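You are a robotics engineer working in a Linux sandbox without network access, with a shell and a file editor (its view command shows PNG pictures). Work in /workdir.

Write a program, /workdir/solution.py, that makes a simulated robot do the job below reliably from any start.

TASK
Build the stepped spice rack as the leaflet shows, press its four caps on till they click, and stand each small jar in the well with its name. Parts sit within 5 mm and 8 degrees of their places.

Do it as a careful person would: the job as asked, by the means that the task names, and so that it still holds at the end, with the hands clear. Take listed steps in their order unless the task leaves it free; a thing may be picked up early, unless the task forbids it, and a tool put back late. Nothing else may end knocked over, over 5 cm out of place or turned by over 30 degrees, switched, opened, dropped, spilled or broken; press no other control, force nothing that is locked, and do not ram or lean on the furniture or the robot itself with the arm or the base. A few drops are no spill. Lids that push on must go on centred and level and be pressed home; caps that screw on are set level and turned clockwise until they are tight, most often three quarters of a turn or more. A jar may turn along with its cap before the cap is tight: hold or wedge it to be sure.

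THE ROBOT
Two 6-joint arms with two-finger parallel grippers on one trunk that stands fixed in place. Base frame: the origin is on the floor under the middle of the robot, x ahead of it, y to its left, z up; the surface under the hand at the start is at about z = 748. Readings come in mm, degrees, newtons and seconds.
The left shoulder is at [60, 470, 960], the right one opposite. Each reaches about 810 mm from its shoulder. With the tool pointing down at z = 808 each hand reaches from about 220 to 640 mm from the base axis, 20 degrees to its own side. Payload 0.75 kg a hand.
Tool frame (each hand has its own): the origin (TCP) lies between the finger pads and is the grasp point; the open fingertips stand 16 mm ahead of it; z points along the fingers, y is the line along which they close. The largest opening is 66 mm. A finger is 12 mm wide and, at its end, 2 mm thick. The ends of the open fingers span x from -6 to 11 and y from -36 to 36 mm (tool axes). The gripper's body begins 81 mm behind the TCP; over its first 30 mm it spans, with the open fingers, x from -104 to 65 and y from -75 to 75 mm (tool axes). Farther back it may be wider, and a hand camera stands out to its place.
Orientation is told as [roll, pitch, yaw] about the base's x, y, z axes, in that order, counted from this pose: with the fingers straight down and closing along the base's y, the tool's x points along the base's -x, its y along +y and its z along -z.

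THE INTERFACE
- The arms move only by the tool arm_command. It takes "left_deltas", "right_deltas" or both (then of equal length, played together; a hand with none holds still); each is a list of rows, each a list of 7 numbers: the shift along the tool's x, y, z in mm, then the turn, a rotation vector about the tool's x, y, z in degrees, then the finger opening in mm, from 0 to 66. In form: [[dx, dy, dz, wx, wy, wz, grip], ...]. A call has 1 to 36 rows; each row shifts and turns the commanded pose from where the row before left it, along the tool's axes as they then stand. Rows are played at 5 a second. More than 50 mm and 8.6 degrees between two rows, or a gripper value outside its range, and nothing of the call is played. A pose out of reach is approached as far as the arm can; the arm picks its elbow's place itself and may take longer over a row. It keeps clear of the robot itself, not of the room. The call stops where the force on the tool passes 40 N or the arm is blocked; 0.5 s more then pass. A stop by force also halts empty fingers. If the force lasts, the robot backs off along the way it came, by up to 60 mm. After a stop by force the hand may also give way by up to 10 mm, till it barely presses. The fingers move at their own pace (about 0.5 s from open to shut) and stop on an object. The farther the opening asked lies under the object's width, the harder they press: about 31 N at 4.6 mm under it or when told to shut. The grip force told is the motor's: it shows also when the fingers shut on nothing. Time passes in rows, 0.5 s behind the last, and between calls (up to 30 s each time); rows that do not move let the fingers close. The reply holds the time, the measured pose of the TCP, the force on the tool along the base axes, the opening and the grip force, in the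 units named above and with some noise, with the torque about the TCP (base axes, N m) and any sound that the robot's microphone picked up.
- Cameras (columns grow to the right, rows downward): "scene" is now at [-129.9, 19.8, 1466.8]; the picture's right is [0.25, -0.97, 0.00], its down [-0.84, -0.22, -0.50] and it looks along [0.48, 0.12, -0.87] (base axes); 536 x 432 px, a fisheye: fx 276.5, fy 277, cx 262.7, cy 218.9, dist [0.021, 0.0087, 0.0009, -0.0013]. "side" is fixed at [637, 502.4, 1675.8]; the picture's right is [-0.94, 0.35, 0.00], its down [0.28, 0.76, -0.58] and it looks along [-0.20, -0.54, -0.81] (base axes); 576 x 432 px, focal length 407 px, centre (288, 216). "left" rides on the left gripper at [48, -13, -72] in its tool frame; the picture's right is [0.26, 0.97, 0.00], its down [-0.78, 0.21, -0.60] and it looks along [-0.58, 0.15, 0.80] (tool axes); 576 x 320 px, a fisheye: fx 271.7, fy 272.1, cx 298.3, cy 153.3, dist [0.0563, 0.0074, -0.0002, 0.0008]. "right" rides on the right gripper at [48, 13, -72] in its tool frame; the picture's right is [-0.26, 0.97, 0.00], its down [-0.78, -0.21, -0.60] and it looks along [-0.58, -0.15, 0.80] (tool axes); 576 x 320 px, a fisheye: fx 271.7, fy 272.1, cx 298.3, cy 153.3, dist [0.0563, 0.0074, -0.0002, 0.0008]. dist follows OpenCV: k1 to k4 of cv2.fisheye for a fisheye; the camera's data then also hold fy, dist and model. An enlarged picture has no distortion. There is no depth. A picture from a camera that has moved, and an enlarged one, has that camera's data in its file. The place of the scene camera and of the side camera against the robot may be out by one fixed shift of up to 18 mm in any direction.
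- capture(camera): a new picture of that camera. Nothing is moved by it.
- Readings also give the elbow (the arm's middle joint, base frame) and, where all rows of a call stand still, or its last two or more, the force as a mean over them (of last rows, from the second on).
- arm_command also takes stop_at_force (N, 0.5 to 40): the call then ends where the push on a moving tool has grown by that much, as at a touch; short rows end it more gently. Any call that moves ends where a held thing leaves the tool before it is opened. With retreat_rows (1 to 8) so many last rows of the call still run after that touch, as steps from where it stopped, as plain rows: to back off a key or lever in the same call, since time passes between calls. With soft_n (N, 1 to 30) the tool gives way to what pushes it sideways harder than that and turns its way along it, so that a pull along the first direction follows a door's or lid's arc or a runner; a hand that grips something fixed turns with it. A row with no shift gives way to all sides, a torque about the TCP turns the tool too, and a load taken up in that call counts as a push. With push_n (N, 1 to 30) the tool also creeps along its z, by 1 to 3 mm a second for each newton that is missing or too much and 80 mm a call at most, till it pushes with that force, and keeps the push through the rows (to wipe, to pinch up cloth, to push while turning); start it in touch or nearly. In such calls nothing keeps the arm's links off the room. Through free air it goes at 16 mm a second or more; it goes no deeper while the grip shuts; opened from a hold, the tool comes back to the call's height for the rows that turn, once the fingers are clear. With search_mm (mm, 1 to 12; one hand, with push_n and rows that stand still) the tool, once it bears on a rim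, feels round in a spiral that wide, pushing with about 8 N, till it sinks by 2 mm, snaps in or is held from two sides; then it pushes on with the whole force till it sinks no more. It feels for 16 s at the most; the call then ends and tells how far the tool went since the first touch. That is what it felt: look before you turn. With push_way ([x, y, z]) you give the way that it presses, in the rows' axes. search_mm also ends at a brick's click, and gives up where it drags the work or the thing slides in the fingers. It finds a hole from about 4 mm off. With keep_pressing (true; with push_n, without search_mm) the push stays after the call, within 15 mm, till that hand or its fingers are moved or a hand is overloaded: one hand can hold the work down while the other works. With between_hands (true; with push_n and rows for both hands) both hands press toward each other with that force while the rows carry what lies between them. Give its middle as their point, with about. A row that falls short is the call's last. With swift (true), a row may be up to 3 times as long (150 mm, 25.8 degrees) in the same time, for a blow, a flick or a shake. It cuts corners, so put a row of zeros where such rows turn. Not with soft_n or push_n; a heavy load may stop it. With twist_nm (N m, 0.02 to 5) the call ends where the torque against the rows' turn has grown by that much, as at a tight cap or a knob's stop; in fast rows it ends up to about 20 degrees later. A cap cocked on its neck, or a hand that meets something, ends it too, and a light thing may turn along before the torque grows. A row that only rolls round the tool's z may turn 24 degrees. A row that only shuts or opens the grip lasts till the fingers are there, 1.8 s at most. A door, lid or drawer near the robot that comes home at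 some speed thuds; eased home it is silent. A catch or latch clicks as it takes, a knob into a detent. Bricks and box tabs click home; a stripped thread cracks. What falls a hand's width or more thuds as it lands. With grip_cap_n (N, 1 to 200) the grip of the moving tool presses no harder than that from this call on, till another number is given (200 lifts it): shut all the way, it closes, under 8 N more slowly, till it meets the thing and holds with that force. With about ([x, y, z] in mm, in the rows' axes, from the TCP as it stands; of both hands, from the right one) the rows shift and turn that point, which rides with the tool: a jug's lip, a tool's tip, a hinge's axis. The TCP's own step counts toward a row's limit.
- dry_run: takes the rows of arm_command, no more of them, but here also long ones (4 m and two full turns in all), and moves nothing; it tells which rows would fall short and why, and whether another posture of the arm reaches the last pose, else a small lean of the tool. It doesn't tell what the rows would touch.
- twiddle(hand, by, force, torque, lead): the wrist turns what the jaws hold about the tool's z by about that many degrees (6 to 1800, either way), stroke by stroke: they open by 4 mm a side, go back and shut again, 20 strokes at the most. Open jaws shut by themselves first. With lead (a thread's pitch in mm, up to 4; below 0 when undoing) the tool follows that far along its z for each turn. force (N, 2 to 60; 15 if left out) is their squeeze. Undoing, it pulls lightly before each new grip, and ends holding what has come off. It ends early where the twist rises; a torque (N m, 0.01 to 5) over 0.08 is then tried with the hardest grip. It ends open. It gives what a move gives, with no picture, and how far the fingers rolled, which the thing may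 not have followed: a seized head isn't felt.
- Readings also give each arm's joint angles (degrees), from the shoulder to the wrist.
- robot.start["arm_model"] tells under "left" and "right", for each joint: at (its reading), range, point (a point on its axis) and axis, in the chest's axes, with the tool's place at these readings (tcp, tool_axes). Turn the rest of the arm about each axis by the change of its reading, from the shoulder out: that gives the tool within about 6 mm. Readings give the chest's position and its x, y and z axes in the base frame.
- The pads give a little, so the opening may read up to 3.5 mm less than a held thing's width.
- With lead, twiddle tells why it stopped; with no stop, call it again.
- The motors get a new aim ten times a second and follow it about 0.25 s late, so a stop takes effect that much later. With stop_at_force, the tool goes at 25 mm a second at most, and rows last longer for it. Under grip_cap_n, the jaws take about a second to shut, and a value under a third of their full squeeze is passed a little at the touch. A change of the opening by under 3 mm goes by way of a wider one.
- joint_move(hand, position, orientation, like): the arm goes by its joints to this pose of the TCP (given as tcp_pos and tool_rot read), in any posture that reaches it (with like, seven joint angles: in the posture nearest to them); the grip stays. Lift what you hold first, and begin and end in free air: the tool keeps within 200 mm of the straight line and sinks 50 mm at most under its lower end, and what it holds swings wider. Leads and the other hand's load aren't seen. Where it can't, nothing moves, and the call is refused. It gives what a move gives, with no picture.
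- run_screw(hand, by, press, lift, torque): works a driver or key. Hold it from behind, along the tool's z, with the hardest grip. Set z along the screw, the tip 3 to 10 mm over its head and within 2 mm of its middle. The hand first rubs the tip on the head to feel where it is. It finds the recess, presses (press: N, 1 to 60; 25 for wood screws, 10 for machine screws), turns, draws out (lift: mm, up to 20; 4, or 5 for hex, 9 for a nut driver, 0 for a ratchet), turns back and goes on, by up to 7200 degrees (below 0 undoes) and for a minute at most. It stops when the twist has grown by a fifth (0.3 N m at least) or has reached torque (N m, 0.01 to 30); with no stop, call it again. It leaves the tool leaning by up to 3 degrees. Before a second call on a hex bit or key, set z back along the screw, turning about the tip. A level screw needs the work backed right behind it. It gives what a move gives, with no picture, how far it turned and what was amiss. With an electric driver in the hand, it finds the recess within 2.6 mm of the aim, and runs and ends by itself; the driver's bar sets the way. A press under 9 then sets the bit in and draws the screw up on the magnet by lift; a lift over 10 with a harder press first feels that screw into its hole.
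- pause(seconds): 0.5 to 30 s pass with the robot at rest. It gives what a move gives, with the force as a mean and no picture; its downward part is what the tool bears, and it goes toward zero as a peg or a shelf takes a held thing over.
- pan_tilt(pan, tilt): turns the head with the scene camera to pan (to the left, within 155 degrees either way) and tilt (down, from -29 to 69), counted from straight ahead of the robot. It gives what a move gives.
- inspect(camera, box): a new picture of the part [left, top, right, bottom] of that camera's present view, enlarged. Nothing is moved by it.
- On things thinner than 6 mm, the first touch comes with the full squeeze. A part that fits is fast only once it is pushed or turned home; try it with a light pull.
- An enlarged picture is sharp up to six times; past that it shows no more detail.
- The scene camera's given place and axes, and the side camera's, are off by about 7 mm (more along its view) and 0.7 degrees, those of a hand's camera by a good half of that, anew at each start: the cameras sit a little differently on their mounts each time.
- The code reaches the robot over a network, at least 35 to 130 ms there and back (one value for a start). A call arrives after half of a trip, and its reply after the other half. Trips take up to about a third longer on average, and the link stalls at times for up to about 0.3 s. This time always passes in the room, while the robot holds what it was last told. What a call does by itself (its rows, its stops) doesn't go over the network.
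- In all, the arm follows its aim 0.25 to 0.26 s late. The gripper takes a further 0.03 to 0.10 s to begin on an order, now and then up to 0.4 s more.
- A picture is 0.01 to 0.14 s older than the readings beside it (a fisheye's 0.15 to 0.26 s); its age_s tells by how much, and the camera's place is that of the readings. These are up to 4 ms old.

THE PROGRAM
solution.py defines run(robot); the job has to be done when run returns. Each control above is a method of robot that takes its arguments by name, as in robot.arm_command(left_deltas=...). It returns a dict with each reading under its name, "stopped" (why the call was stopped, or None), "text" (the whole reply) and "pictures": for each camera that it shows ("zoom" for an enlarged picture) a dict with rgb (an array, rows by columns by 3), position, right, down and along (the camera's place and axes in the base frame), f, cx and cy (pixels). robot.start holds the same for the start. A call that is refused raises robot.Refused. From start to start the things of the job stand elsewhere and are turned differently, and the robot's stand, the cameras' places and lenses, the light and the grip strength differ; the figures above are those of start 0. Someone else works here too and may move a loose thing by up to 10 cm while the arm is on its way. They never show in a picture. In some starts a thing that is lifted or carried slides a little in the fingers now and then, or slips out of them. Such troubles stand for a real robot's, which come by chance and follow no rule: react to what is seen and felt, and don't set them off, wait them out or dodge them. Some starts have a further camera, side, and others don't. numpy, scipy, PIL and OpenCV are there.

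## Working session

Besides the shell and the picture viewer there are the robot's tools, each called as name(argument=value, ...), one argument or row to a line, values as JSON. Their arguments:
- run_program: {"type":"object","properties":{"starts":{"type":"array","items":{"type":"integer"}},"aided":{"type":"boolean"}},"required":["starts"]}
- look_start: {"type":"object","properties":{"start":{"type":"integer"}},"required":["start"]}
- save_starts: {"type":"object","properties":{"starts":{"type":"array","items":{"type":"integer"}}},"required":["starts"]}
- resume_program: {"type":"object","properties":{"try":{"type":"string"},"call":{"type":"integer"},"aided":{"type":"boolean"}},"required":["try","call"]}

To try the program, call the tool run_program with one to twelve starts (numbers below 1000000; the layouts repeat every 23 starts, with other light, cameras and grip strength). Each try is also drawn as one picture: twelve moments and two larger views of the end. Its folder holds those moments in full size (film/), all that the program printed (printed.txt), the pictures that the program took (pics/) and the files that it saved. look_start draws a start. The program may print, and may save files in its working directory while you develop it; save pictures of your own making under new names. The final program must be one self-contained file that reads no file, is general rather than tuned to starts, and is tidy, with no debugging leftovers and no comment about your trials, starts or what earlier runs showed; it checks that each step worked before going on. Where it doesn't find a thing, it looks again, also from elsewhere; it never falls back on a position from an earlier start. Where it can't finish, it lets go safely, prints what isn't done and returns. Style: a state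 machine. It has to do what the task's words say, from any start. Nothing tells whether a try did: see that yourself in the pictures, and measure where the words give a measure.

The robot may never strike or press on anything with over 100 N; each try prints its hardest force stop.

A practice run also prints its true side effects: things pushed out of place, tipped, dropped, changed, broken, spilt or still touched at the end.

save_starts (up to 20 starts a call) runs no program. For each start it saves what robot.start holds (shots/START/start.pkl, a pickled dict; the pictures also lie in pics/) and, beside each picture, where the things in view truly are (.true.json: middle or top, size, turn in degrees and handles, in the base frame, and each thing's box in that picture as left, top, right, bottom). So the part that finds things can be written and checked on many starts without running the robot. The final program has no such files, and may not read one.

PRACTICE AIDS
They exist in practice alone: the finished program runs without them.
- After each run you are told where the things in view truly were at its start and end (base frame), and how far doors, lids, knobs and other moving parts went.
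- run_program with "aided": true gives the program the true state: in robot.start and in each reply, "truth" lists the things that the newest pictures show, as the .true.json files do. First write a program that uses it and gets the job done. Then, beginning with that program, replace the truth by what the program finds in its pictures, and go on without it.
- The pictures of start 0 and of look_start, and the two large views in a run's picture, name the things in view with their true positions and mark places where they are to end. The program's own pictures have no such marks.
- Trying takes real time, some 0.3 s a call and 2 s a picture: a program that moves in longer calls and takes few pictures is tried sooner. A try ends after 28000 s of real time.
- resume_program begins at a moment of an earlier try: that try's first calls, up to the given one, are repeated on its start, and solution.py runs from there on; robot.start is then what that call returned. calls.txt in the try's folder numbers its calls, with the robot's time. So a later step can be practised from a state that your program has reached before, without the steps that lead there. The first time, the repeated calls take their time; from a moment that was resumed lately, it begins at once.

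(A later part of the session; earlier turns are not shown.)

```bash
cd /workdir/dev; cat parts/p90_machine.py
```

```text
# ----------------------------------------------------------------------------------------------
# The state machine
# ----------------------------------------------------------------------------------------------

class Builder:
    """Each state does one piece of the work, checks it, and returns the state that follows."""

    LOOKOUTS = ((30, 60), (-60, 130), (-90, 20), (-70, 290), (80, 300), (-60, 450), (100, 450),
                (170, 300))
    SITES = ((0, 0), (25, 0), (41, 0), (30, 10), (30, -10), (15, 18), (15, -18))
    TAPS = (0.0, 0.8, -0.8, 1.6, -1.6, 0.4, -0.4, 2.4, -2.4)
    PRESSING = (8.0, 14.0, 20.0, 26.0)

    def __init__(self, robot):
        self.world = World(robot)
        self.seats = leaflet_seats()
        self.site = self.seat = self.part = self.transfer = self.socket = None
        self.tries = collections.Counter()
        self.pressed, self.sited, self.origin = {}, False, []

    def run(self, state):
        while state:
            self.checkpoint(state)  # DEV
            try:
                state = state()
            except Exception as trouble:
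                log("  BUMPED", trouble if isinstance(trouble, Bumped) else __import__("traceback").format_exc())
                print("Backing off:", trouble)
                state = self.recover

    def checkpoint(self, state):  # DEV
        pass  # DEV

    def again(self, what, limit):
        """Counts a try at something for the present seat; false once there have been too many."""
        self.tries[self.seat, what] += 1
        return self.tries[self.seat, what] <= limit

    @property
    def arm(self):
        return self.transfer.arm

    @property
    def berth(self):
        """The room that the hand leaves to loose parts; it shrinks where no route was found."""
        return BERTH * max(1.0 - self.tries[self.seat, "crowded"] / 2.0, 0.0)

    def lookouts(self, arm):
        spots = [(x, y * arm.side, 0) for x, y in self.LOOKOUTS]
        return place(self.world.one("board").frame, spots)

    # Finding things

    def survey(self):
        """Finds the parts with the head camera, and calibrates both arms against them."""
        world = self.world
        if not self.again("survey", 3):
            return self.finish
        tiles = world.survey()
        if tiles is None or world.missing("plinth"):
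            return self.survey
        views = [view for arm in world.arms for view in world.calibrate(arm, self.lookouts(arm))]
        world.review(tiles, views)
        if any(world.missing(kind) for kind in STOCK):
            world.sift(views, tiles + views)
        if not (world.find_front(tiles) or world.find_front(views)):
            return self.survey
        log("missing", {k: world.missing(k) for k in STOCK if world.missing(k)})
        return self.choose

    def search(self):
        """Finds the rack and the missing parts with the head camera, then from over the bench."""
        world = self.world
        if not self.again("search", 8):
            return self.finish
        spots = [self.part.position] if self.part and self.tries[self.seat, "search"] > 2 else []
        witnesses = [fit.views[0] for arm in world.arms for fit in world.tour(arm, spots)]
        world.park()
        tiles = world.screened(world.head.tiles())
        world.follow_rack(tiles)
        world.discover(tiles, witnesses)
        for arm in world.arms:
            for spot in self.lookouts(arm):
                if not self.seat or self.candidates():
                    return self.choose
                views = [fit.views[0] for fit in world.tour(arm, [spot])]
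                world.sift(views, views + tiles)
        return self.choose

    def candidates(self):
        """The loose parts for the present seat; one that is already at the seat goes first."""
        parts = [part for part in self.world.loose() if part.name == self.seat.name]
        return [part for part in parts if length(part.position - self.goal[:3, 3]) < 30.0] or parts

    @property
    def goal(self):
        return self.world.one("plinth").frame @ self.seat.frame

    # Setting the plinth within reach

    def best_site(self):
        """The pose, a little nearer or turned, in which the empty seats are easiest to reach."""
        world, costs, frames = self.world, [], []
        plinth, board = world.one("plinth"), Terrain([world.one("board")])
        for pull, turn in self.SITES:
            frame = shifted(plinth.frame @ flat_pose(0, 0, 0, turn), (-pull, 0.0, 0.0))
            cost = 6.0 * (pull > 0) + pull / 20.0 + abs(turn) / 4.0
            if pull and board.gap(frame[None], body_points(plinth.shape), 4.0)[0] < -5.0:
                continue
            built = world.obstacles(*world.rack(), *world.loose()) + [Part("plinth", frame)]
            for seat in self.seats:
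                part = Part(seat.kind, frame @ seat.frame)
                if seat.part is None and cost < min(costs, default=np.inf):
                    transfer = Planner(world.arms, part, built).easiest([part.frame])
                    cost += transfer.cost if transfer else 40.0
                built.append(part)
            costs.append(cost)
            frames.append(frame)
            log("site", pull, turn, round(cost))
        return frames[np.argmin(costs)]

    def draw_near(self):
        """Slides the plinth to its site, with a hand on each of the two sides."""
        world, plinth = self.world, self.world.one("plinth")
        self.site = self.best_site() if self.site is None else self.site
        way = twist_between(plinth.frame, self.site)
        self.sited = length(way * (1, 1, 0, 0, 0, 2)) < 5.0 or not self.again("draw", 8)
        if self.sited:
            return self.choose
        stages = [nudged(plinth.frame, share * way) for share in (0.5, 1.0)]
        ground = Terrain([Part("plinth", stage) for stage in stages], floor=0.0)
        for part in world.loose():
            if ground.level(place(part.frame, body_points(part.shape)), 10.0).any():
                return self.move_aside(part, [surroundings(plinth.shape, self.site, 40.0)])
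        passed = [Part(part.kind, plinth.frame @ inverse(stage) @ part.frame)
                  for part in world.loose() for stage in stages]
        sides = sorted(world.rack()[1:], key=lambda side: -side.position[1])
        planners = [Planner([arm], side, world.obstacles(side) + passed, berth=BERTH)
                    for arm, side in zip(world.arms, sides)]
        holds = [planner.easiest([planner.part.frame]) for planner in planners]
        self.sited = not all(holds)
        if self.sited:
            return self.choose
        log("DRAW", way, [(hold.cost, hold.grasp.tool[:3, 3].round()) for hold in holds])
        for hold, side in zip(holds, sides):
            arm, tool = hold.arm, side.frame @ hold.grasp.tool
            opening, rise = self.clearances(side, tool, hold.grasp.width)
            world.move(arm, arm.lifted(tool, rise), opening)
            fit = world.look(arm, [rack_doubt(world.rack())])
            if not fit or fit.doubted:
                return self.recover
            arm.column(side.frame @ hold.grasp.tool, rise, 0.0)
        self.pull(plinth)
        log("  left to go", twist_between(plinth.frame, self.site))
        return self.draw_near

    def pull(self, plinth):
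        """Both hands shut on the rack, slide it to its site and let go; then it is found anew."""
        world, way, rows = self.world, twist_between(plinth.frame, self.site), {}
        openings = [arm.opening for arm in world.arms]
        for arm in world.arms:
            tools = [nudged(arm.tool, step, plinth.position) for step in np.linspace(0.0, way, 14)]
            arm.grip(0.0)
            push = 3.0 * unit((tools[-1] - tools[0])[:3, 3]) - 1.5 * UP
            rows[arm] = arm.rows(arm.aims(arm.path(tools), push))
        send(rows)
        restore({part: self.site @ part.seated for part in world.rack()})
        for arm, opening in zip(world.arms, openings):
            arm.grip(opening)
        for arm in world.arms:
            arm.column(arm.tool, 0.0, 35.0)
        world.park()
        world.follow_rack(world.screened([world.head.zoom(plinth, 60.0)]))

    # Bringing a part

    def choose(self):
        """Takes the next step of the leaflet and plans how a part gets there."""
        world = self.world
        self.seat = next((seat for seat in self.seats if seat.part is None), None)
        if self.seat and self.seat.kind == "shelf" and not self.sited:
            return self.draw_near
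        if self.unclicked():
            return self.press
        if self.seat is None:
            return self.inspect
        if not self.candidates():
            return self.search
        routes = [(route, part) for part in self.candidates() if (route := self.route(part))]
        if not routes:
            return self.make_way
        route, self.part = min(routes, key=lambda entry: entry[0][0].cost)
        self.transfer = route[0]
        log("STEP", self.seat.words, "cost %.1f" % route[0].cost, [(t.arm.hand, *np.round(t.end[:2, 3]).tolist()) for t in route], "grasp", np.round(self.transfer.grasp.tool[:3, 3]), "tilt %.0f" % (180 - lean_of(route[-1].end @ route[-1].grasp.tool)))
        return self.fetch

    def route(self, part):
        """The transfers that take a part to the present seat, if possible in a fresh hold."""
        fresh = [grasp for grasp in GRASPS[part.kind] if self.tries[self.seat, grasp] < 3]
        arms, others = self.world.arms, self.world.obstacles(part)
        route = Planner(arms, part, others, fresh, self.berth).route(self.goal)
        if not route and fresh != GRASPS[part.kind]:
            route = Planner(arms, part, others, berth=self.berth).route(self.goal)
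        return route

    def make_way(self):
        """Moves a neighbour that leaves the hand no room at a part or at its seat."""
        world, wanted = self.world, self.candidates()[0]
        ends = [wanted.frame, self.goal]
        reserved = [surroundings(wanted.shape, end, 90.0) for end in ends]

        def gap(part):
            return min(wanted.shape.distance(place(inverse(end), [part.middle]))[0] for end in ends)

        nearest = sorted((part for part in world.loose() if part is not wanted), key=gap)[:5]
        for count, part in enumerate(nearest, 1):
            others = world.obstacles(wanted, *nearest[:count])
            if Planner(world.arms, wanted, others, berth=self.berth).route(self.goal):
                return self.move_aside(part, reserved)
        return self.give_up_on(wanted)

    def move_aside(self, part, reserved):
        planner = Planner(self.world.arms, part, self.world.obstacles(part), berth=self.berth)
        route = planner.route(None, reserved)
        if not route:
            return self.give_up_on(part)
        self.part, self.transfer = part, route[0]
        log("ASIDE", part.name, np.round(part.position), [(t.arm.hand, *np.round(t.end[:2, 3]).tolist()) for t in route])
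        return self.fetch

    def give_up_on(self, part):
        """No route was found: plans with less room to spare, and after that looks again."""
        self.part = part
        return self.choose if self.again("crowded", 2) else self.lose

    def clearances(self, part, tool, width):
        """The opening with which to come at a part, and the rise over it and its neighbours."""
        opening = Terrain(self.world.obstacles(part)).opening(tool, width)
        rises = np.arange(25.0, 120.0, 5.0)
        tools = np.array([shifted(tool, rise * UP) for rise in rises])
        gaps = Terrain([part, *self.world.loose()]).finger_gap(tools, opening, 14.0)
        return opening, rises[np.argmax(gaps > 10.0)]

    def fetch(self):
        """Goes to the part, makes sure that it is still there, and takes it."""
        world, arm, part, grasp = self.world, self.arm, self.part, self.transfer.grasp
        if not self.again("fetch", 16):
            return self.finish
        part.frame = self.transfer.start
        self.origin = [part.frame] * bool(part.position[2] < BOARD_TOP + 3.0 and not part.round)
        tool = part.frame @ grasp.tool
        opening, rise = self.clearances(part, tool, grasp.width)
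        world.transit(arm, arm.lifted(tool, rise), opening)
        rivals = part.lookalikes() + other_rests(part, self.tries[self.seat, "fetch"] > 2)
        fit = world.look(arm, [part.resting_doubt()], None if part.round else part, rivals)
        if not fit or fit.doubted:
            return self.lose
        if world.refresh(fit.views[:1], world.neighbours(part, tool[:3, 3])):
            return self.search
        change = twist_between(self.transfer.start, part.frame)
        if length(change[:3]) > 6.0 or length(change[3:]) > 15.0:
            return self.choose
        tool = part.frame @ grasp.tool
        arm.column(tool, rise, 0.0)
        fit = world.look(arm, [part.doubt((1.0, 1.0, 0.3), (0.0, 0.0, 0.7))])
        if not fit or fit.doubted:
            arm.column(tool, 0.0, rise)
            return self.lose
        tool = part.frame @ grasp.tool
        log("  before closing", twist_between(np.eye(4), inverse(tool) @ arm.tool))
        if length(twist_between(tool, arm.tool)[:3]) > 2.0:
            arm.slide([tool] * 2)
        offset = twist_between(np.eye(4), inverse(tool) @ arm.tool)
        arm.grip(0.0)
        log("  width", arm.width)
        if not -5.0 < arm.width - grasp.width < 2.5:
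            arm.grip(opening)
            arm.column(tool, 0.0, rise)
            return self.lose
        arm.held = part
        arm.grasp = grasp.tool @ nudged(np.eye(4), offset * (1, 0, 1, 0, 1, 0))
        arm.column(arm.tool, 0.0, 30.0)
        return self.carry

    def lose(self):
        """The part is not where it was thought to be."""
        self.world.parts.remove(self.part)
        return self.search

    def holding(self):
        return self.arm.width > self.transfer.grasp.width - 6.0

    def weigh_up(self, doubts=(), rivals=(), head=False):
        """Measures how the part sits in the fingers; false if that cannot be seen."""
        arm, part = self.arm, self.part
        part.frame = arm.load
        tips, across = place(arm.tool, FINGERTIP), arm.tool[:3, 1]
        axes = about_z(yaw_of(across[:, None]) - 90.0)
        shift = (0.7, 1.5, 1.5) if part.round else (1.7, 1.2, 1.7)
        doubt = part.doubt(shift, (1.0, 2.5, 1.0), pose(tips, axes))
        slid = [shifted(part.frame, -depth * UP) for depth in (5.0, 10.0, 15.0, 21.0)
                if part.kind != "cap"]
        axis = across * math.copysign(1.0, np.cross(part.middle - tips, -UP) @ across)
        swung = [nudged(part.frame, np.r_[0, 0, 0, angle * axis], tips)
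                 for angle in (-9.0, -4.5, 4.5, 9.0, 14.0, 19.0, 25.0)]
        fit = self.world.look(arm, [doubt, *doubts], part if head or not part.round else None,
                              [*rivals, *slid, *swung, *part.lookalikes()])
        return bool(fit) and not any(group in fit.doubted for group in ([part], self.world.rack()))

    def carry(self):
        """Takes the part to over its seat, or puts it down where it can be taken anew."""
        world, arm, part, end = self.world, self.arm, self.part, self.transfer.end
        if self.transfer.final:
            self.socket = Socket(self.seat, world.rack(), inverse(self.goal) @ end)
            world.transit(arm, arm.lifted(self.socket.approach(12.0) @ arm.grasp, 13.0))
            return self.insert
        world.transit(arm, arm.lifted(end @ arm.grasp, 25.0))
        if not self.weigh_up() and not self.holding():
            return self.recover
        arm.column(end @ arm.grasp, 25.0, -1.0)
        self.let_go(shifted(end, (arm.load - end)[:3, 3] * (1, 1, 0)))
        fit = world.look(arm, [part.resting_doubt()])
        return self.choose if fit and not fit.doubted else self.lose

    def let_go(self, frame):
        arm, part = self.arm, self.part
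        tool, part.frame = arm.tool, frame
        arm.grip(Terrain(self.world.obstacles(part)).opening(tool, self.transfer.grasp.width))
        arm.held = None
        arm.column(tool, 0.0, 35.0)

    # Mounting it

    def insert(self):
        """Lines the part up over its seat by sight, works it in, and sees whether it went in."""
        arm, part, socket, joint = self.arm, self.part, self.socket, self.socket.joint
        self.tries.update([(self.seat, "insert"), (self.seat, self.transfer.grasp)])
        attempt = self.tries[self.seat, "insert"]
        head = attempt > 1 and part.kind != "cap"
        if not self.again(self.transfer, 6):
            return self.recover
        if not self.weigh_up(socket.doubts(), head=head):
            if not self.holding() or not self.again((self.transfer, "unseen"), 2):
                return self.recover
            arm.go(shifted(arm.tool, 6.0 * UP))
            return self.insert
        sunk = joint.entry - socket.miss(arm.load)[:, 2].min()
        if sunk > 0.0:
            arm.column(arm.tool, 0.0, sunk + 10.0)
        if part.kind == "rail":
            return self.tap
        ways = [socket.way_in(first, attempt) for first in range(socket.count)]
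        first = int(np.argmin([arm.effort(way[0] @ arm.grasp, place(socket.plinth.frame, foot))
                               for way, foot in zip(ways, self.seat.feet)]))
        hover, *way = ways[first]
        if part.kind == "shelf" and socket.miss(arm.load)[:, 2].max() > joint.entry + 15.0:
            arm.go(socket.approach(11.0) @ arm.grasp)
        for _ in range(3):
            arm.go(hover @ arm.grasp)
            error = socket.miss(arm.load) - socket.miss(hover)
            log("  hover miss", first, error.round(1).tolist())
            if np.abs(error[first, :2]).max() < 0.9:
                break
        arm.slide([frame @ arm.grasp for frame in way])
        felt = arm.load
        log("  felt", socket.miss(felt).round(1).tolist())
        seen = self.weigh_up(socket.doubts(), socket.rivals(joint.tried), head)
        log("  IN?", seen, socket.miss(arm.load).round(1).tolist())
        signs = [arm.load] * seen + [felt] * part.round
        if not (self.holding() and signs
                and all(socket.holds(frame, joint.stuck - 2.8) for frame in signs)):
            arm.slide([frame @ arm.grasp for frame in socket.way_out(arm.load)])
            slip = twist_between(self.transfer.grasp.tool, arm.grasp)
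            askew = part.kind == "cap" and not (seen and length(slip[3:]) < 7.0)
            return self.recover if askew else self.insert
        if joint.tried:
            heights = np.linspace(joint.tried, -1.5, round(joint.tried / 3) + 2)[1:]
            arm.slide([socket.over(height) @ arm.grasp for height in heights])
            log("  sunk", socket.miss(arm.load).round(1).tolist())
        self.let_go(socket.over(0.0))
        return self.check

    def felt_height(self):
        """How far over their place the fingertips have stopped."""
        home = self.socket.over(0.0) @ self.arm.grasp
        return (place(self.arm.tool, FINGERTIP) - place(home, FINGERTIP))[2]

    def tap(self):
        """Taps the rail on the ears of the posts, ever a little aside, till its notches take them.

        Sliding it along would not do, as the posts sway with it.
        """
        arm, socket = self.arm, self.socket
        for aside in self.TAPS:
            spot = EAR * BACK + aside * LEFT
            over, *down = (socket.frame(spot + height * UP) @ arm.grasp
                           for height in (24.5, 22.0, 19.5, 18.5, 18.0))
            arm.go(over)
            arm.slide(down, np.outer((0.0, 0.0, 3.5, 7.0), -UP))
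            log("  tap", aside, "%.1f" % self.felt_height(), socket.miss(arm.load).round(1).tolist())
            if self.felt_height() < 15.0:
                return functools.partial(self.sink, aside)
            arm.slide([down[0], over])
        return self.insert

    def sink(self, aside):
        """Draws the rail across the ears till the near end drops in; shuffles the far end in."""
        arm, socket = self.arm, self.socket
        for start, end in ((EAR, -4.5), (0.0, 5.5), (0.0, -6.0)):
            path = Path(start * BACK + aside * LEFT + 9.0 * UP).move((end - start) * BACK, 11)
            path.move(-end * BACK, 4).move(-6.0 * UP, 3)
            arm.slide([socket.frame(offsets) @ arm.grasp for offsets in path.offsets], -3.0 * UP)
            log("  sweep", end, "%.1f" % self.felt_height(), socket.miss(arm.load).round(1).tolist())
            if self.felt_height() < 7.5:
                break
        else:
            arm.slide([frame @ arm.grasp for frame in socket.way_out(arm.load)])
            return self.insert
        path = Path(aside * LEFT)
        for reach in (3.0,) if self.again("sink", 1) else (6.0, 3.0):
            path.sweep(reach * LEFT)
        arm.slide([socket.frame(offsets) @ arm.grasp for offsets in path.offsets], -5.0 * UP)
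        arm.slide([socket.frame(aside * LEFT) @ arm.grasp] * 2)
        tool, across = arm.tool, arm.tool[:3, 1]
        log("  home", "%.1f" % self.felt_height(), socket.miss(arm.load).round(1).tolist())
        arm.grip(self.transfer.grasp.width + 5.0)
        path = Path(np.zeros(3))
        for reach in (3.4, 4.3, 5.2):
            path.sweep(reach * across)
        arm.slide([shifted(tool, offset) for offset in path.offsets])
        self.let_go(socket.over(0.0))
        return self.check

    def check(self):
        """Sees whether the part stays in its seat; a doubtful sight is checked from elsewhere."""
        world, arm, part, socket = self.world, self.arm, self.part, self.socket
        sightings = []
        for number, view in enumerate(range(part.kind == "side", 4)):
            part.frame = socket.over(0.0)
            if view and not world.visit(arm, part.middle, view, socket.broadside):
                break
            play = part.doubt(*((2.5, 3.0) if number > 1 else (1.2, 0.9)))
            head = part if view or not part.round else None
            fit = world.look(arm, [play, *socket.doubts()], head, socket.rivals(0.0)[1:])
            if fit and [part] not in fit.doubted:
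                log("  STAYS", socket.miss(part.frame).round(1).tolist())
                if socket.holds(part.frame, socket.joint.home):
                    self.seat.part, part.seated = part, self.seat.frame @ socket.spin
                    return self.choose
                sightings.append(part.frame)
                if len(sightings) == 2:
                    break
        if not sightings:
            return self.lose
        part.frame = sightings[-1]
        return self.choose

    def unclicked(self):
        """Seats of caps not yet pressed, or pressed before one was heard to come off."""
        sounds = self.world.robot.sounds
        seats = [seat for seat in self.seats if seat.kind == "cap" and seat.part]
        owing = sounds["snap"] - sounds["pop"] < len(seats)
        return [seat for seat in seats if seat.part not in self.pressed
                or (owing and self.pressed[seat.part] < sounds["pop"])]

    def press(self):
        """Presses a cap with shut fingertips, harder and harder, until it clicks."""
        world, sounds, seat = self.world, self.world.robot.sounds, self.unclicked()[-1]
        cap, socket = seat.part, Socket(seat, world.rack(), np.eye(4))
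        self.transfer = world.touch([place(socket.over(0.0), CAP_HEIGHT * UP)], cap)
        if not self.transfer or not self.again(("press", seat), 6):
            return self.finish
        log("PRESS", seat.words, self.arm.hand, "%.1f" % self.transfer.cost, dict(sounds))
        arm, tool = self.arm, self.transfer.start @ self.transfer.grasp.tool
        touch = inverse(socket.over(0.0)) @ tool
        world.transit(arm, arm.lifted(tool, 25.0), 0.0)
        fit = world.look(arm, socket.doubts())
        if not fit or world.rack() in fit.doubted:
            return self.recover
        tool, snaps = socket.over(0.0) @ touch, sounds["snap"]
        arm.go(shifted(tool, 10.0 * UP))
        arm.column(tool, 10.0, 0.0)
        for force in self.PRESSING:
            arm.lean(tool, -force * UP)
            height = (arm.tool - tool)[2, 3]
            log("  press", force, (arm.tool - tool)[:3, 3], arm.force)
            if sounds["snap"] > snaps or height < -6.0:
                break
        arm.relax()
        arm.column(tool, 0.0, 30.0)
        if sounds["snap"] > snaps or -6.0 < height < 4.5:
            self.pressed[cap] = sounds["pop"]
            return self.choose
        seat.part = cap.seated = None
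        self.seat, self.part, self.socket = seat, cap, Socket(seat, world.rack(), np.eye(4))
        self.pressed.pop(cap, None)
        cap.frame = socket.over(height)
        return self.check if height < 0.0 else self.choose

    # Troubles, and the end

    def recover(self):
        """Backs off after something unforeseen; a part still held is put down to be taken anew."""
        world = self.world
        if not self.again("recover", 8):
            return self.finish
        for arm in world.arms:
            if not arm.parked:
                arm.relax()
                if arm.held and not self.holding():
                    world.parts.remove(arm.held)
                    arm.held = None
                if not arm.held and arm.width > arm.opening + 3.0:
                    arm.grip(min(arm.width + 8.0, FULL_OPENING))
                arm.column(arm.tool, 0.0, 90.0 if arm.held else 30.0)
                arm.swing(arm.q)
        if not world.rack():
            return self.survey
        if not any(arm.held for arm in world.arms):
            return self.search
        arm, part = self.arm, self.part
        if world.follow_rack(world.screened([world.head.zoom(world.one("plinth"), 100.0)])):
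            return self.carry
        planner = Planner([arm], part, world.obstacles(part),
                          [Grasp(arm.grasp, self.transfer.grasp.width, 0.0)])
        transfer = planner.put_down(self.origin)
        if not transfer:
            return self.finish
        self.transfer = transfer
        return self.carry

    def inspect(self):
        """With the hands out of the way, sees that every jar still stands in its well."""
        world = self.world
        world.park()
        views = world.screened([world.head.zoom(world.one("plinth"), 30.0)])
        world.follow_rack(views)
        gone = world.refresh(views, [seat.part for seat in self.seats if seat.kind == "jar"])
        for seat in self.seats:
            if seat.part in gone:
                seat.part = None
        return self.choose if gone else self.finish

    def finish(self):
        """Lets go of anything still held, takes the hands away, and tells what is not done."""
        world = self.world
            if any(arm.held for arm in world.arms):
                arm, terrain = self.arm, Terrain(world.obstacles(self.part))
                drop = world.clearance(arm, terrain, arm.q[None], 0.0, arm.width)
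                arm.column(shifted(arm.tool, -max(drop, 0.0) * UP), max(drop, 0.0), 0.0)
                self.let_go(arm.load)
            world.park()
        undone = [seat.words for seat in self.seats if seat.part is None]
        undone += ["click of the " + seat.words for seat in self.unclicked()]
        print("Not done: " + ", ".join(undone) if undone else "The rack is built and filled.")


def run(robot):
    builder = Builder(robot)
    builder.run(builder.survey)
```

```bash
cd /workdir/dev; cat parts/p75_world.py parts/p80_seats.py
```

```text
# ----------------------------------------------------------------------------------------------
# What is known of the bench, kept up to date by looking
# ----------------------------------------------------------------------------------------------

class Head:
    """The scene camera, which stays turned to the bench."""

    def __init__(self, robot):
        self.robot = robot
        robot.call("pan_tilt", pan=0.0, tilt=48.0)
        self.wide = View(robot.call("capture", camera="scene")["pictures"]["scene"])
        self.correction = np.eye(4)

    def enlarged(self, centre, half):
        """An enlarged picture of a square that lies within the camera's view."""
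        size = np.array([self.wide.width, self.wide.height])
        half = int(np.clip(half, size[0] / 12.0, size[1] / 2.0))
        centre = np.clip(np.round(centre).astype(int), half, size - half)
        box = [*(centre - half).tolist(), *(centre + half).tolist()]
        view = View(self.robot.call("inspect", camera="scene", box=box)["pictures"]["zoom"])
        view.frame = self.correction @ view.told
        return view

    def zoom(self, part, margin=0.0):
        """An enlarged picture of a part and this much around it."""
        radius = 0.62 * length(np.subtract(*part.shape.bounds())) + margin
        half = radius * self.wide.focal[0] / length(part.middle - self.wide.position)
        return self.enlarged(self.wide.project(part.middle), half)

    def tiles(self, columns=5, rows=2):
        """Enlarged pictures that together cover the bench."""
        pixels = self.wide.project(box_points((*BENCH_LOW + 30.0, TABLE_TOP),
                                              (*BENCH_HIGH - 20.0, TABLE_TOP + 80.0), 150.0))
        low, high = pixels.min(axis=0), pixels.max(axis=0)
        half = 0.55 * max((high - low) / (columns, rows))
        return [self.enlarged((u, v), half)
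                for v in np.linspace(low[1] + half, high[1] - half, rows)
                for u in np.linspace(low[0] + half, high[0] - half, columns)]

    def correct(self, view):
        self.correction = view.frame @ inverse(view.told)
        self.wide.frame = self.correction @ self.wide.told


class World:
    """The arms, the cameras and the parts whose places are known."""

    PICTURE_DELAY = 0.5

    def __init__(self, robot):
        self.robot = Listener(robot)
        self.arms = [Arm(self.robot, hand) for hand in HANDS]
        self.head = None
        self.parts = []
        stand = Shape().box((-300, -650, 0), (185, 650, 835))
        for arm in self.arms:
            stand.drum(*arm.linkage.shoulder[:2], 110.0, 835, 1020)
        self.stand = Part("robot", np.eye(4), shape=stand)

    def one(self, kind):
        return next(part for part in self.parts if part.kind == kind)

    def rack(self):
        """The plinth, then all that is mounted on it."""
        return sorted((part for part in self.parts if part.mounted),
                      key=lambda part: part.kind != "plinth")

    def loose(self):
        held = [arm.held for arm in self.arms]
        return [part for part in self.parts if part.loose and part not in held]

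    def neighbours(self, part, point):
        return [other for other in self.loose() if other is not part
                and other.shape.distance(place(inverse(other.frame), [point]))[0] < 70.0]

    def obstacles(self, *left_out):
        return [part for part in self.parts if part not in left_out] + [self.stand]

    def missing(self, kind):
        """The names of the parts of a kind whose places are not known."""
        names = list(STOCK[kind])
        for part in self.parts:
            if part.kind == kind:
                names.remove(part.name)
        return names

    # Pictures

    def screened(self, views):
        screens = [screen for arm in self.arms for screen in arm.screens()]
        for view in views:
            view.screens = screens
        return views

    def hand_view(self, arm):
        """A picture of the hand camera at its calibrated pose."""
        time.sleep(self.PICTURE_DELAY)
        calibration = arm.calibration
        reply = self.robot.call("capture", camera=arm.hand)
        view = View(reply["pictures"][arm.hand])
        arm.q = arm.linkage.solve(view.told @ inverse(calibration.mount))
        view.frame = calibration.camera(arm.tool)
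        unsure = math.sqrt(calibration.covariance.diagonal()[calibration.MOUNT][:3].max())
        view.screens = [(Body(gripper_shape(arm.width, HAND_BOXES[:1]), arm.tool), 0.4 + unsure)]
        if arm.held:
            arm.held.frame = arm.load
        return view

    def look(self, arm, doubts=(), head=None, rivals=()):
        """Measures the hand camera's pose together with those of some parts.

        Each doubt is a group of parts, the spread of its pose and the centre of its turns; head is
        a part that the head camera is to show too; rivals are other poses that the first doubted
        part may be in. Returns the fit, or None if the pictures do not bear the scene out.
        """
        view = self.hand_view(arm)
        zooms = self.screened([self.head.zoom(head)]) if head else []
        prior = arm.calibration.doubt(arm.q)
        unsure = np.trace(prior[:3, :3]) > 25.0
        riding = [view, view.screens[0][0]] + ([arm.held] if arm.held else [])
        near = [part for part in self.parts if part.kind != "leaflet"
                and (length(part.middle - view.position) < 520.0 or part.kind == "board")]
        near += [part for group, *_ in doubts for part in group if part not in near]
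        before = {thing: thing.frame for thing in riding + zooms + near}

        def fitted(frames):
            restore(frames)
            unknowns = [Unknown(*doubt) for doubt in doubts]
            unknowns.append(Unknown(riding, np.linalg.cholesky(prior)))
            unknowns += [Unknown(zoom, spread(0.5)) for zoom in zooms]
            return Fit([view] + zooms, near, unknowns).run(*((4000, 8) if unsure else (800, 1)))

        fit = fitted(before)
        if rivals:
            unknown, part = fit.unknowns[0], doubts[0][0][0]
            if not part.round or fit.merit(unknown) < 1.1:
                frame = fit.better_pose(unknown, rivals)
                fit = fit if frame is None else fitted({**before, part: frame})
        fit.doubted = [unknown.members for unknown in fit.unknowns[:len(doubts)]
                       if not fit.bears_out(unknown)]
        share, count = fit.support()
        self.shown(fit)  # DEV
        if share < (0.65 if unsure else 0.5) or count < (12 if doubts else 25):
            restore(before)
            return None
        for unknown in fit.unknowns:
            if unknown.members in fit.doubted:
                fit.drop(unknown)
        covariance = fit.unknowns[len(doubts)].covariance
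        arm.calibration.learn(arm.q, view.frame, np.linalg.inv(covariance) - np.linalg.inv(prior))
        if arm.held and [arm.held] not in fit.doubted:
            arm.grasp = inverse(arm.held.frame) @ arm.tool
        return fit

    def follow_rack(self, views):
        """Finds the rack anew in pictures of the head camera; tells whether it had been moved."""
        rack, was = self.rack(), self.one("plinth").frame
        others = [part for part in self.parts if not part.mounted]
        rests = [flat_pose(0, 0, BOARD_TOP, yaw_of(was) + turn) for turn in range(-40, 41, 2)]
        plan = Plan(views, was[:2, 3] - 380.0, was[:2, 3] + 380.0)
        found = []
        for frame in [was, *plan.search(SHAPES["plinth"], rests, was[:2, 3] - 120.0,
                                        was[:2, 3] + 120.0, 4, pieces=80)]:
            restore({part: frame @ part.seated for part in rack})
            fit = Fit(views, rack, [Unknown(rack, spread((2.5, 2.5, 0), (0, 0, 0.8)))], others)
            found.append((fit.run(400).support()[0] + 0.08 * (frame is was), rack[0].frame))
        share, frame = max(found, key=lambda entry: entry[0])
        log("  rack", [(round(s, 2), twist_between(was, f)[[0, 1, 5]].round(1).tolist()) for s, f in found[:3]])
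        frame = frame if share > 0.45 else was
        restore({part: frame @ part.seated for part in rack})
        return np.abs(twist_between(was, frame) * (1, 1, 1, 3, 3, 3)).max() > 3.5

    def refresh(self, views, parts):
        """Corrects parts by calibrated views; forgets and returns those that have gone."""
        gone = []
        for part in parts:
            unknown = Unknown(*part.doubt((2.5, 2.5, 0.0), (0.0, 0.0, 1.5)))
            fit = Fit(views, [part], [unknown], self.parts).run(200)
            log("     near %s %.2f of %d" % (part.name, fit.support()[0], len(fit.matched)), unknown.twist[[0, 1, 5]])
            if not fit.bears_out(unknown):
                fit.drop(unknown)
                if len(fit.matched) > 20 and fit.support()[0] < 0.25:
                    gone.append(part)
        self.parts = [part for part in self.parts if part not in gone]
        return gone

    def shown(self, fit):  # DEV
        pass  # DEV

    # Moving about

    def clearance(self, arm, terrain, path, margin, opening):
        """The least height of the hand and its load over the things near a path of postures."""
        tools = np.array([arm.calibration.tool(q) for q in path])
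        gaps = [terrain.finger_gap(tools, opening, margin),
                terrain.arm_gap(arm, path, tools, margin)]
        if arm.held:
            points = place(inverse(arm.grasp), body_points(arm.held.shape, 14.0))
            gaps.append(terrain.gap(tools, points, margin))
        return np.min(gaps)

    def transit(self, arm, goal, opening=None):
        """Takes one hand to a posture, with the other out of its way."""
        self.park(arm)
        self.move(arm, goal, opening)

    def move(self, arm, goal, opening=None):
        """Goes up as far as needed, across with a new opening, and down."""
        terrain = Terrain(self.obstacles(arm.held), floor=BOARD_TOP + JAR_HEIGHT - 10.0)
        rises = (15.0, 35.0, 55.0, 80.0, 115.0, 155.0, 200.0, 260.0)
        ups, downs = (list(itertools.takewhile(
            lambda q: np.isfinite(q).all(),
            [end] + [arm.lifted(arm.calibration.tool(end), rise) for rise in rises]))
            for end in (arm.q, goal))
        best = (0.0, None, None)
        heights = sorted(itertools.product(range(len(ups)), range(len(downs))), key=sum)
        for laps, (up, down) in itertools.product((None, 0, 1), heights):
            across = arm.crossing(ups[up], downs[down], laps)
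            room = 0.0 if across is None else self.clearance(arm, terrain, across, 22.0,
                                                             max(arm.width, opening or 0.0))
            if room > best[0]:
                best = room, ups[1:up + 1], [*across[1:], *downs[:down][::-1]]
            if room > 18.0:
                break
        room, climb, descent = best
        if room < 18 or laps is not None: log("   transit room %.0f" % room, laps)  # DEV
        if descent is None:
            raise Bumped("no free way")
        if opening is not None and abs(opening - arm.opening) > 0.5:
            if climb:
                arm.travel(climb)
            climb, arm.opening = [], opening
        arm.travel(climb + descent)
        if length((arm.linkage.forward(goal) - arm.reading)[:3, 3]) > 6.0:
            log("   DRIFT", (arm.linkage.forward(goal) - arm.reading)[:3, 3])
            arm.swing(goal)

    def park(self, *busy):
        for arm in self.arms:
            if arm not in busy and not arm.parked:
                self.move(arm, arm.parking)

    def touch(self, points, part):
        """The easiest way to set shut fingertips on one of these points of a part, or None."""
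        frames = [pose(point) for point in points]
        planner = Planner(self.arms, Part("cap", frames[0]), self.obstacles(part), TOUCHES)
        return planner.easiest(frames)

    def visit(self, arm, spot, number, facing):
        """Takes the hand camera to one of its viewpoints, if it can to one along a direction."""
        options = self.viewpoints(arm, spot, 190.0) or self.viewpoints(arm, spot)
        sights = [arm.calibration.camera(arm.calibration.tool(q))[:3, 2] for q in options]
        square = np.abs(np.reshape(sights, (-1, 3)) @ facing)
        options = [q for q, share in zip(options, square) if share >= 0.75 * square.max()]
        if options:
            self.transit(arm, options[round(0.382 * number * len(options)) % len(options)],
                         FULL_OPENING)
        return bool(options)

    def viewpoints(self, arm, spot, distance=260.0):
        """Easy postures, clear of everything, from which the hand camera looks at a spot."""
        mount = arm.calibration.mount
        tools = np.array([pose(spot, axes) @ pose(-mount[:3, 3] - distance * mount[:3, 2])
                          for axes in (tool_axes(heading, tilt) for heading in range(-180, 180, 30)
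                                       for tilt in (-30, -10, 10, 30))])
        q = arm.calibration.rough_joints(tools)
        easy = strain(q) < 1.5
        q, tools, terrain = q[easy], tools[easy], Terrain(self.obstacles(arm.held))
        if not len(q):
            return []
        room = np.minimum(terrain.finger_gap(tools, FULL_OPENING, 40.0),
                          terrain.arm_gap(arm, q, tools, 40.0))
        return list(q[(room > 30.0) & (tools[:, 2, 3] > BOARD_TOP + 130.0)])

    # Finding things

    def survey(self):
        """Parks the arms and finds the board and all that the head camera can see on it."""
        for arm in self.arms:
            arm.swing(arm.parking)
        self.head = Head(self.robot)
        views = self.screened(self.head.tiles())
        board = find_board(views)
        if board is None:
            return None
        self.head.correct(views[0])
        self.parts = [board]
        self.discover(views)
        return views

    def discover(self, views, witnesses=(), low=BENCH_LOW, high=BENCH_HIGH):
        """Searches pictures from one place for the parts that are missing."""
        kinds = [kind for kind in STOCK if self.missing(kind)]
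        if kinds:
            finder = Finder(views, self.parts, witnesses, low, high)
            for kind in kinds:
                self.parts += finder.find(kind, self.missing(kind))

    def review(self, views, witnesses=()):
        """Tests the loose parts against pictures, and forgets those that are not borne out."""
        loose = self.loose()
        self.parts = [part for part in self.parts if part not in loose]
        finder = Finder(views, self.parts, witnesses)
        for kind in HOVER:
            candidates = [twin for part in loose if part.kind == kind
                          for twin in finder.levels(kind, part.frame)]
            self.parts += finder.choose(candidates, self.missing(kind))

    def sift(self, views, witnesses):
        """Searches the ground under each hand view for the parts that are missing."""
        for view in views:
            ahead = view.frame[:3, 2]
            centre = view.position + ahead * (BOARD_TOP - view.position[2]) / ahead[2]
            self.discover([view], witnesses, centre[:2] - 200.0, centre[:2] + 200.0)

    def find_front(self, views):
        """Turns the plinth's frame so that its FRONT label faces -x; tells if that is sure."""
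        plinth = self.one("plinth")
        turned = plinth.frame @ flat_pose(0, 0, 0, 180)
        votes = [way * (contrast - 0.38) for view in views
                 for way, frame in ((1, plinth.frame), (-1, turned))
                 if (contrast := label_contrast(view, frame, self.parts)) is not None]
        log("front", np.round(votes, 2))
        if sum(votes) < 0.0:
            plinth.frame = turned
        if abs(sum(votes)) > 0.1:
            plinth.seated = np.eye(4)
        return plinth.mounted

    def tour(self, arm, spots):
        """Looks at each spot from the posture that teaches most about the arm; returns the fits."""
        fits = []
        for spot in spots:
            options = self.viewpoints(arm, spot)
            if options:
                self.transit(arm, max(options, key=lambda q: np.linalg.slogdet(
                    arm.calibration.doubt(q))[1] - 0.006 * np.abs(q - arm.q).max()), FULL_OPENING)
                fits.append(self.look(arm))
        return [fit for fit in fits if fit]

    def calibrate(self, arm, spots):
        """Calibrates an arm by a tour, or by another if that fits poorly; returns the views."""
        tours = []
        for first in (0, 3, 1):
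            arm.calibration = Calibration(arm.linkage, arm.calibration.mount)
            fits = self.tour(arm, np.roll(spots, -first, axis=0))
            share = np.median([fit.support()[0] for fit in fits] + [0.0] * (len(spots) - len(fits)))
            log("calibrated", arm.hand, "%.2f" % share)
            tours.append((share, arm.calibration, [fit.views[0] for fit in fits]))
            if share > 0.66:
                break
        _, arm.calibration, views = max(tours, key=lambda tour: tour[0])
        return views


def restore(frames):
    for thing, frame in frames.items():
        thing.frame = frame
# ----------------------------------------------------------------------------------------------
# The leaflet's steps, and the motions by which a part is worked into its place
# ----------------------------------------------------------------------------------------------

# How a kind of part is mounted: the points at which it goes in, the kind that carries it, and the
# heights over its seat at which it first touches, at which it sticks if it is not lined up, down to
# which it is tried, and under which it counts as home.
Joint = collections.namedtuple("Joint", "feet carrier entry stuck tried home")
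BACK, LEFT = np.eye(3)[:2]
EAR = 3.5
ENDS = ((0, SIDE_Y, 0), (0, -SIDE_Y, 0))
JOINTS = {"side": Joint(((75, 0, 0), (-75, 0, 0)), "plinth", GROOVE_DEPTH, GROOVE_DEPTH, 5.5, 4.5),
          "shelf": Joint(ENDS, "side", PEG_HEIGHT, PEG_HEIGHT, 16.0, 6.0),
          "rail": Joint(ENDS, "side", 20.0, 10.0, 3.0, 4.5),
          "jar": Joint(((0, 0, 0),), "shelf", WELL_DEPTH, WELL_DEPTH, 0.0, 4.0),
          "cap": Joint(((0, 0, 0),), "side", PEG_HEIGHT - SHELF_THICKNESS, 7.0, 0.0, 5.0)}


class Seat:
    """A part's place in the plinth's frame, and the part once it is there."""

    def __init__(self, kind, name, position, words):
        self.kind, self.name, self.words = kind, name, words
        self.frame = pose(position)
        self.feet = place(self.frame, JOINTS[kind].feet)
        self.part = None


def leaflet_seats():
    """All places, in the order in which the leaflet has them filled."""
    floor = PLINTH_HEIGHT - GROOVE_DEPTH
    ends = {"left": SIDE_Y, "right": -SIDE_Y}
    tiers = {"light shelf": LOW_PEG, "dark shelf": HIGH_PEG}
    seats = [Seat("side", "side", (0, y, floor), f"{end} side") for end, y in ends.items()]
    seats += [Seat("shelf", name, (x, 0, floor + z), name) for name, (x, z) in tiers.items()]
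    seats += [Seat("cap", "cap", (x, y, floor + z + SHELF_THICKNESS), f"{end} cap of the {name}")
              for name, (x, z) in tiers.items() for end, y in ends.items()]
    seats.append(Seat("rail", "rail", (RAIL_SEAT[0], 0, floor + RAIL_SEAT[1]), "rail"))
    for name, (x, z) in reversed(tiers.items()):
        height = floor + z + SHELF_THICKNESS - WELL_DEPTH
        seats += [Seat("jar", spice, (x, (well - 2) * WELL_PITCH, height), f"{spice} jar")
                  for well, spice in enumerate(reversed(WELLS[name]))]
    return seats


def rack_doubt(rack):
    """How the plinth, with all that is on it, may have slid."""
    return rack, own_spread(rack[0].frame, (1.5, 1.5, 0.0), (0.0, 0.0, 0.4)), rack[0].position


class Path:
    """The offsets of a part's feet from their places, row by row."""

    def __init__(self, offsets):
        self.offsets = [offsets]

    def move(self, change, steps):
        start = self.offsets[-1]
        self.offsets += [start + change * (step + 1) / steps for step in range(steps)]
        return self

    def sweep(self, way):
        """Once to and fro."""
        steps = 4 * round(0.6 + np.abs(way).max() / 1.8)
        self.move(0.0, steps)
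        for step in range(1, steps):
            self.offsets[-1 - step] -= way * math.sin(2 * math.pi * step / steps)
        return self


class Socket:
    """A seat as it stands now: it follows the measured poses of the parts that carry it.

    Offsets are in the rack's axes, a row for each foot; spin is the part's turn in its seat.
    """

    def __init__(self, seat, rack, spin):
        self.seat, self.rack, self.spin = seat, rack, spin
        self.plinth, self.joint, self.count = rack[0], JOINTS[seat.kind], len(seat.feet)
        bearers = [part for part in rack if part.kind == self.joint.carrier]
        self.carriers = [min(bearers, key=lambda part: part.shape.distance(
            place(inverse(part.seated), [foot]))[0]) for foot in seat.feet]

    @property
    def broadside(self):
        """The direction from which the heights of both feet show best; zero for a single foot."""
        span = self.seat.feet[0] - self.seat.feet[-1]
        return self.plinth.frame[:3, :3] @ unit(np.cross(UP, span))

    def anchors(self):
        """How far each opening is from where the plinth alone would have it."""
        into, mouths = inverse(self.plinth.frame), self.seat.feet + self.joint.entry * UP
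        return np.array([place(into @ part.frame @ inverse(part.seated), mouth) - mouth
                         for part, mouth in zip(self.carriers, mouths)])

    def frame(self, offsets):
        """The part's pose with its feet at these offsets."""
        offsets = self.anchors() + offsets
        span = self.seat.feet[0] - self.seat.feet[-1]
        turn = np.degrees(np.cross(span, offsets[0] - offsets[-1]) / max(span @ span, 1.0))
        moved = nudged(self.seat.frame, np.r_[offsets.mean(axis=0), turn])
        return self.plinth.frame @ moved @ self.spin

    def over(self, heights):
        return self.frame(np.multiply.outer(heights, UP))

    def miss(self, frame):
        """The offsets of a part at this pose."""
        feet = place(inverse(self.plinth.frame) @ frame @ inverse(self.spin), self.joint.feet)
        return feet - self.seat.feet - self.anchors()

    def holds(self, frame, height):
        """Whether a part at this pose is in line with the openings and under a height."""
        miss = self.miss(frame)
        return np.abs(miss[:, :2]).max() < 3.8 and miss[:, 2].max() < height

    def doubts(self):
        """Sets the mounted parts back to their seats, and tells how they may have shifted."""
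        for part in self.rack:
            part.frame = self.plinth.frame @ part.seated
        return [rack_doubt(self.rack)] + [
            part.doubt((0.5, 0.4, 0.0), (0.6 * (part.kind == "side"), 0.0, 0.15), part.frame)
            for part in dict.fromkeys(self.carriers) if part is not self.plinth]

    def rivals(self, lowest):
        """The poses in which each foot has either sunk to a height or stayed on top."""
        levels = sorted({lowest, self.joint.stuck, self.joint.entry})
        return [self.over(heights) for heights in itertools.product(levels, repeat=self.count)]

    def approach(self, rise):
        """A pose over the openings; a shelf keeps to the front, clear of the step behind it."""
        return self.frame((self.joint.entry + rise) * UP
                          - 7.0 * (self.seat.kind == "shelf") * BACK)

    def way_in(self, first, attempt):
        """Poses from just over the openings down; later attempts aim a little to one side."""
        kind, entry = self.seat.kind, self.joint.entry
        leading = (np.arange(self.count) == first)[:, None]
        if kind == "side":
            path = self.side_path(leading)
        else:
            path = Path((entry + 2.5 + 4.0 * ~leading) * UP).move(-4.5 * UP, 3)
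        if kind == "shelf":
            path.sweep(1.8 * BACK * leading).move(-(3.0 + ~leading) * UP, 3)
            path.sweep(2.5 * BACK * ~leading)
        elif kind == "jar":
            path.sweep(1.8 * BACK).sweep(2.0 * LEFT)
        path.move(self.joint.tried * UP - path.offsets[-1], 4)
        aside = 1.3 * (attempt > 2) * rotation((0, 0, 150.0 * attempt))[:, 0]
        return [self.frame(offsets + aside) for offsets in path.offsets]

    def side_path(self, leading):
        """One corner dips into the groove and is drawn to its end; then the other follows."""
        ahead = BACK if leading[0, 0] else -BACK
        path = Path((self.joint.entry + 2.5 + 7.0 * ~leading) * UP - 3.5 * ahead)
        path.move(-5.0 * UP, 3).sweep(2.2 * LEFT).move(-2.5 * UP * leading, 1).move(6.5 * ahead, 4)
        return path.move(-7.0 * UP * ~leading - ahead, 3).sweep(2.2 * LEFT * ~leading)

    def way_out(self, frame):
        """Poses that lift a part straight off the openings and level it."""
        miss = self.miss(frame)
        clear = miss * (1, 1, 0) + (self.joint.entry + 7.0) * UP
        return [self.frame(offsets) for offsets in np.linspace(miss, clear, 7)[1:]]
```

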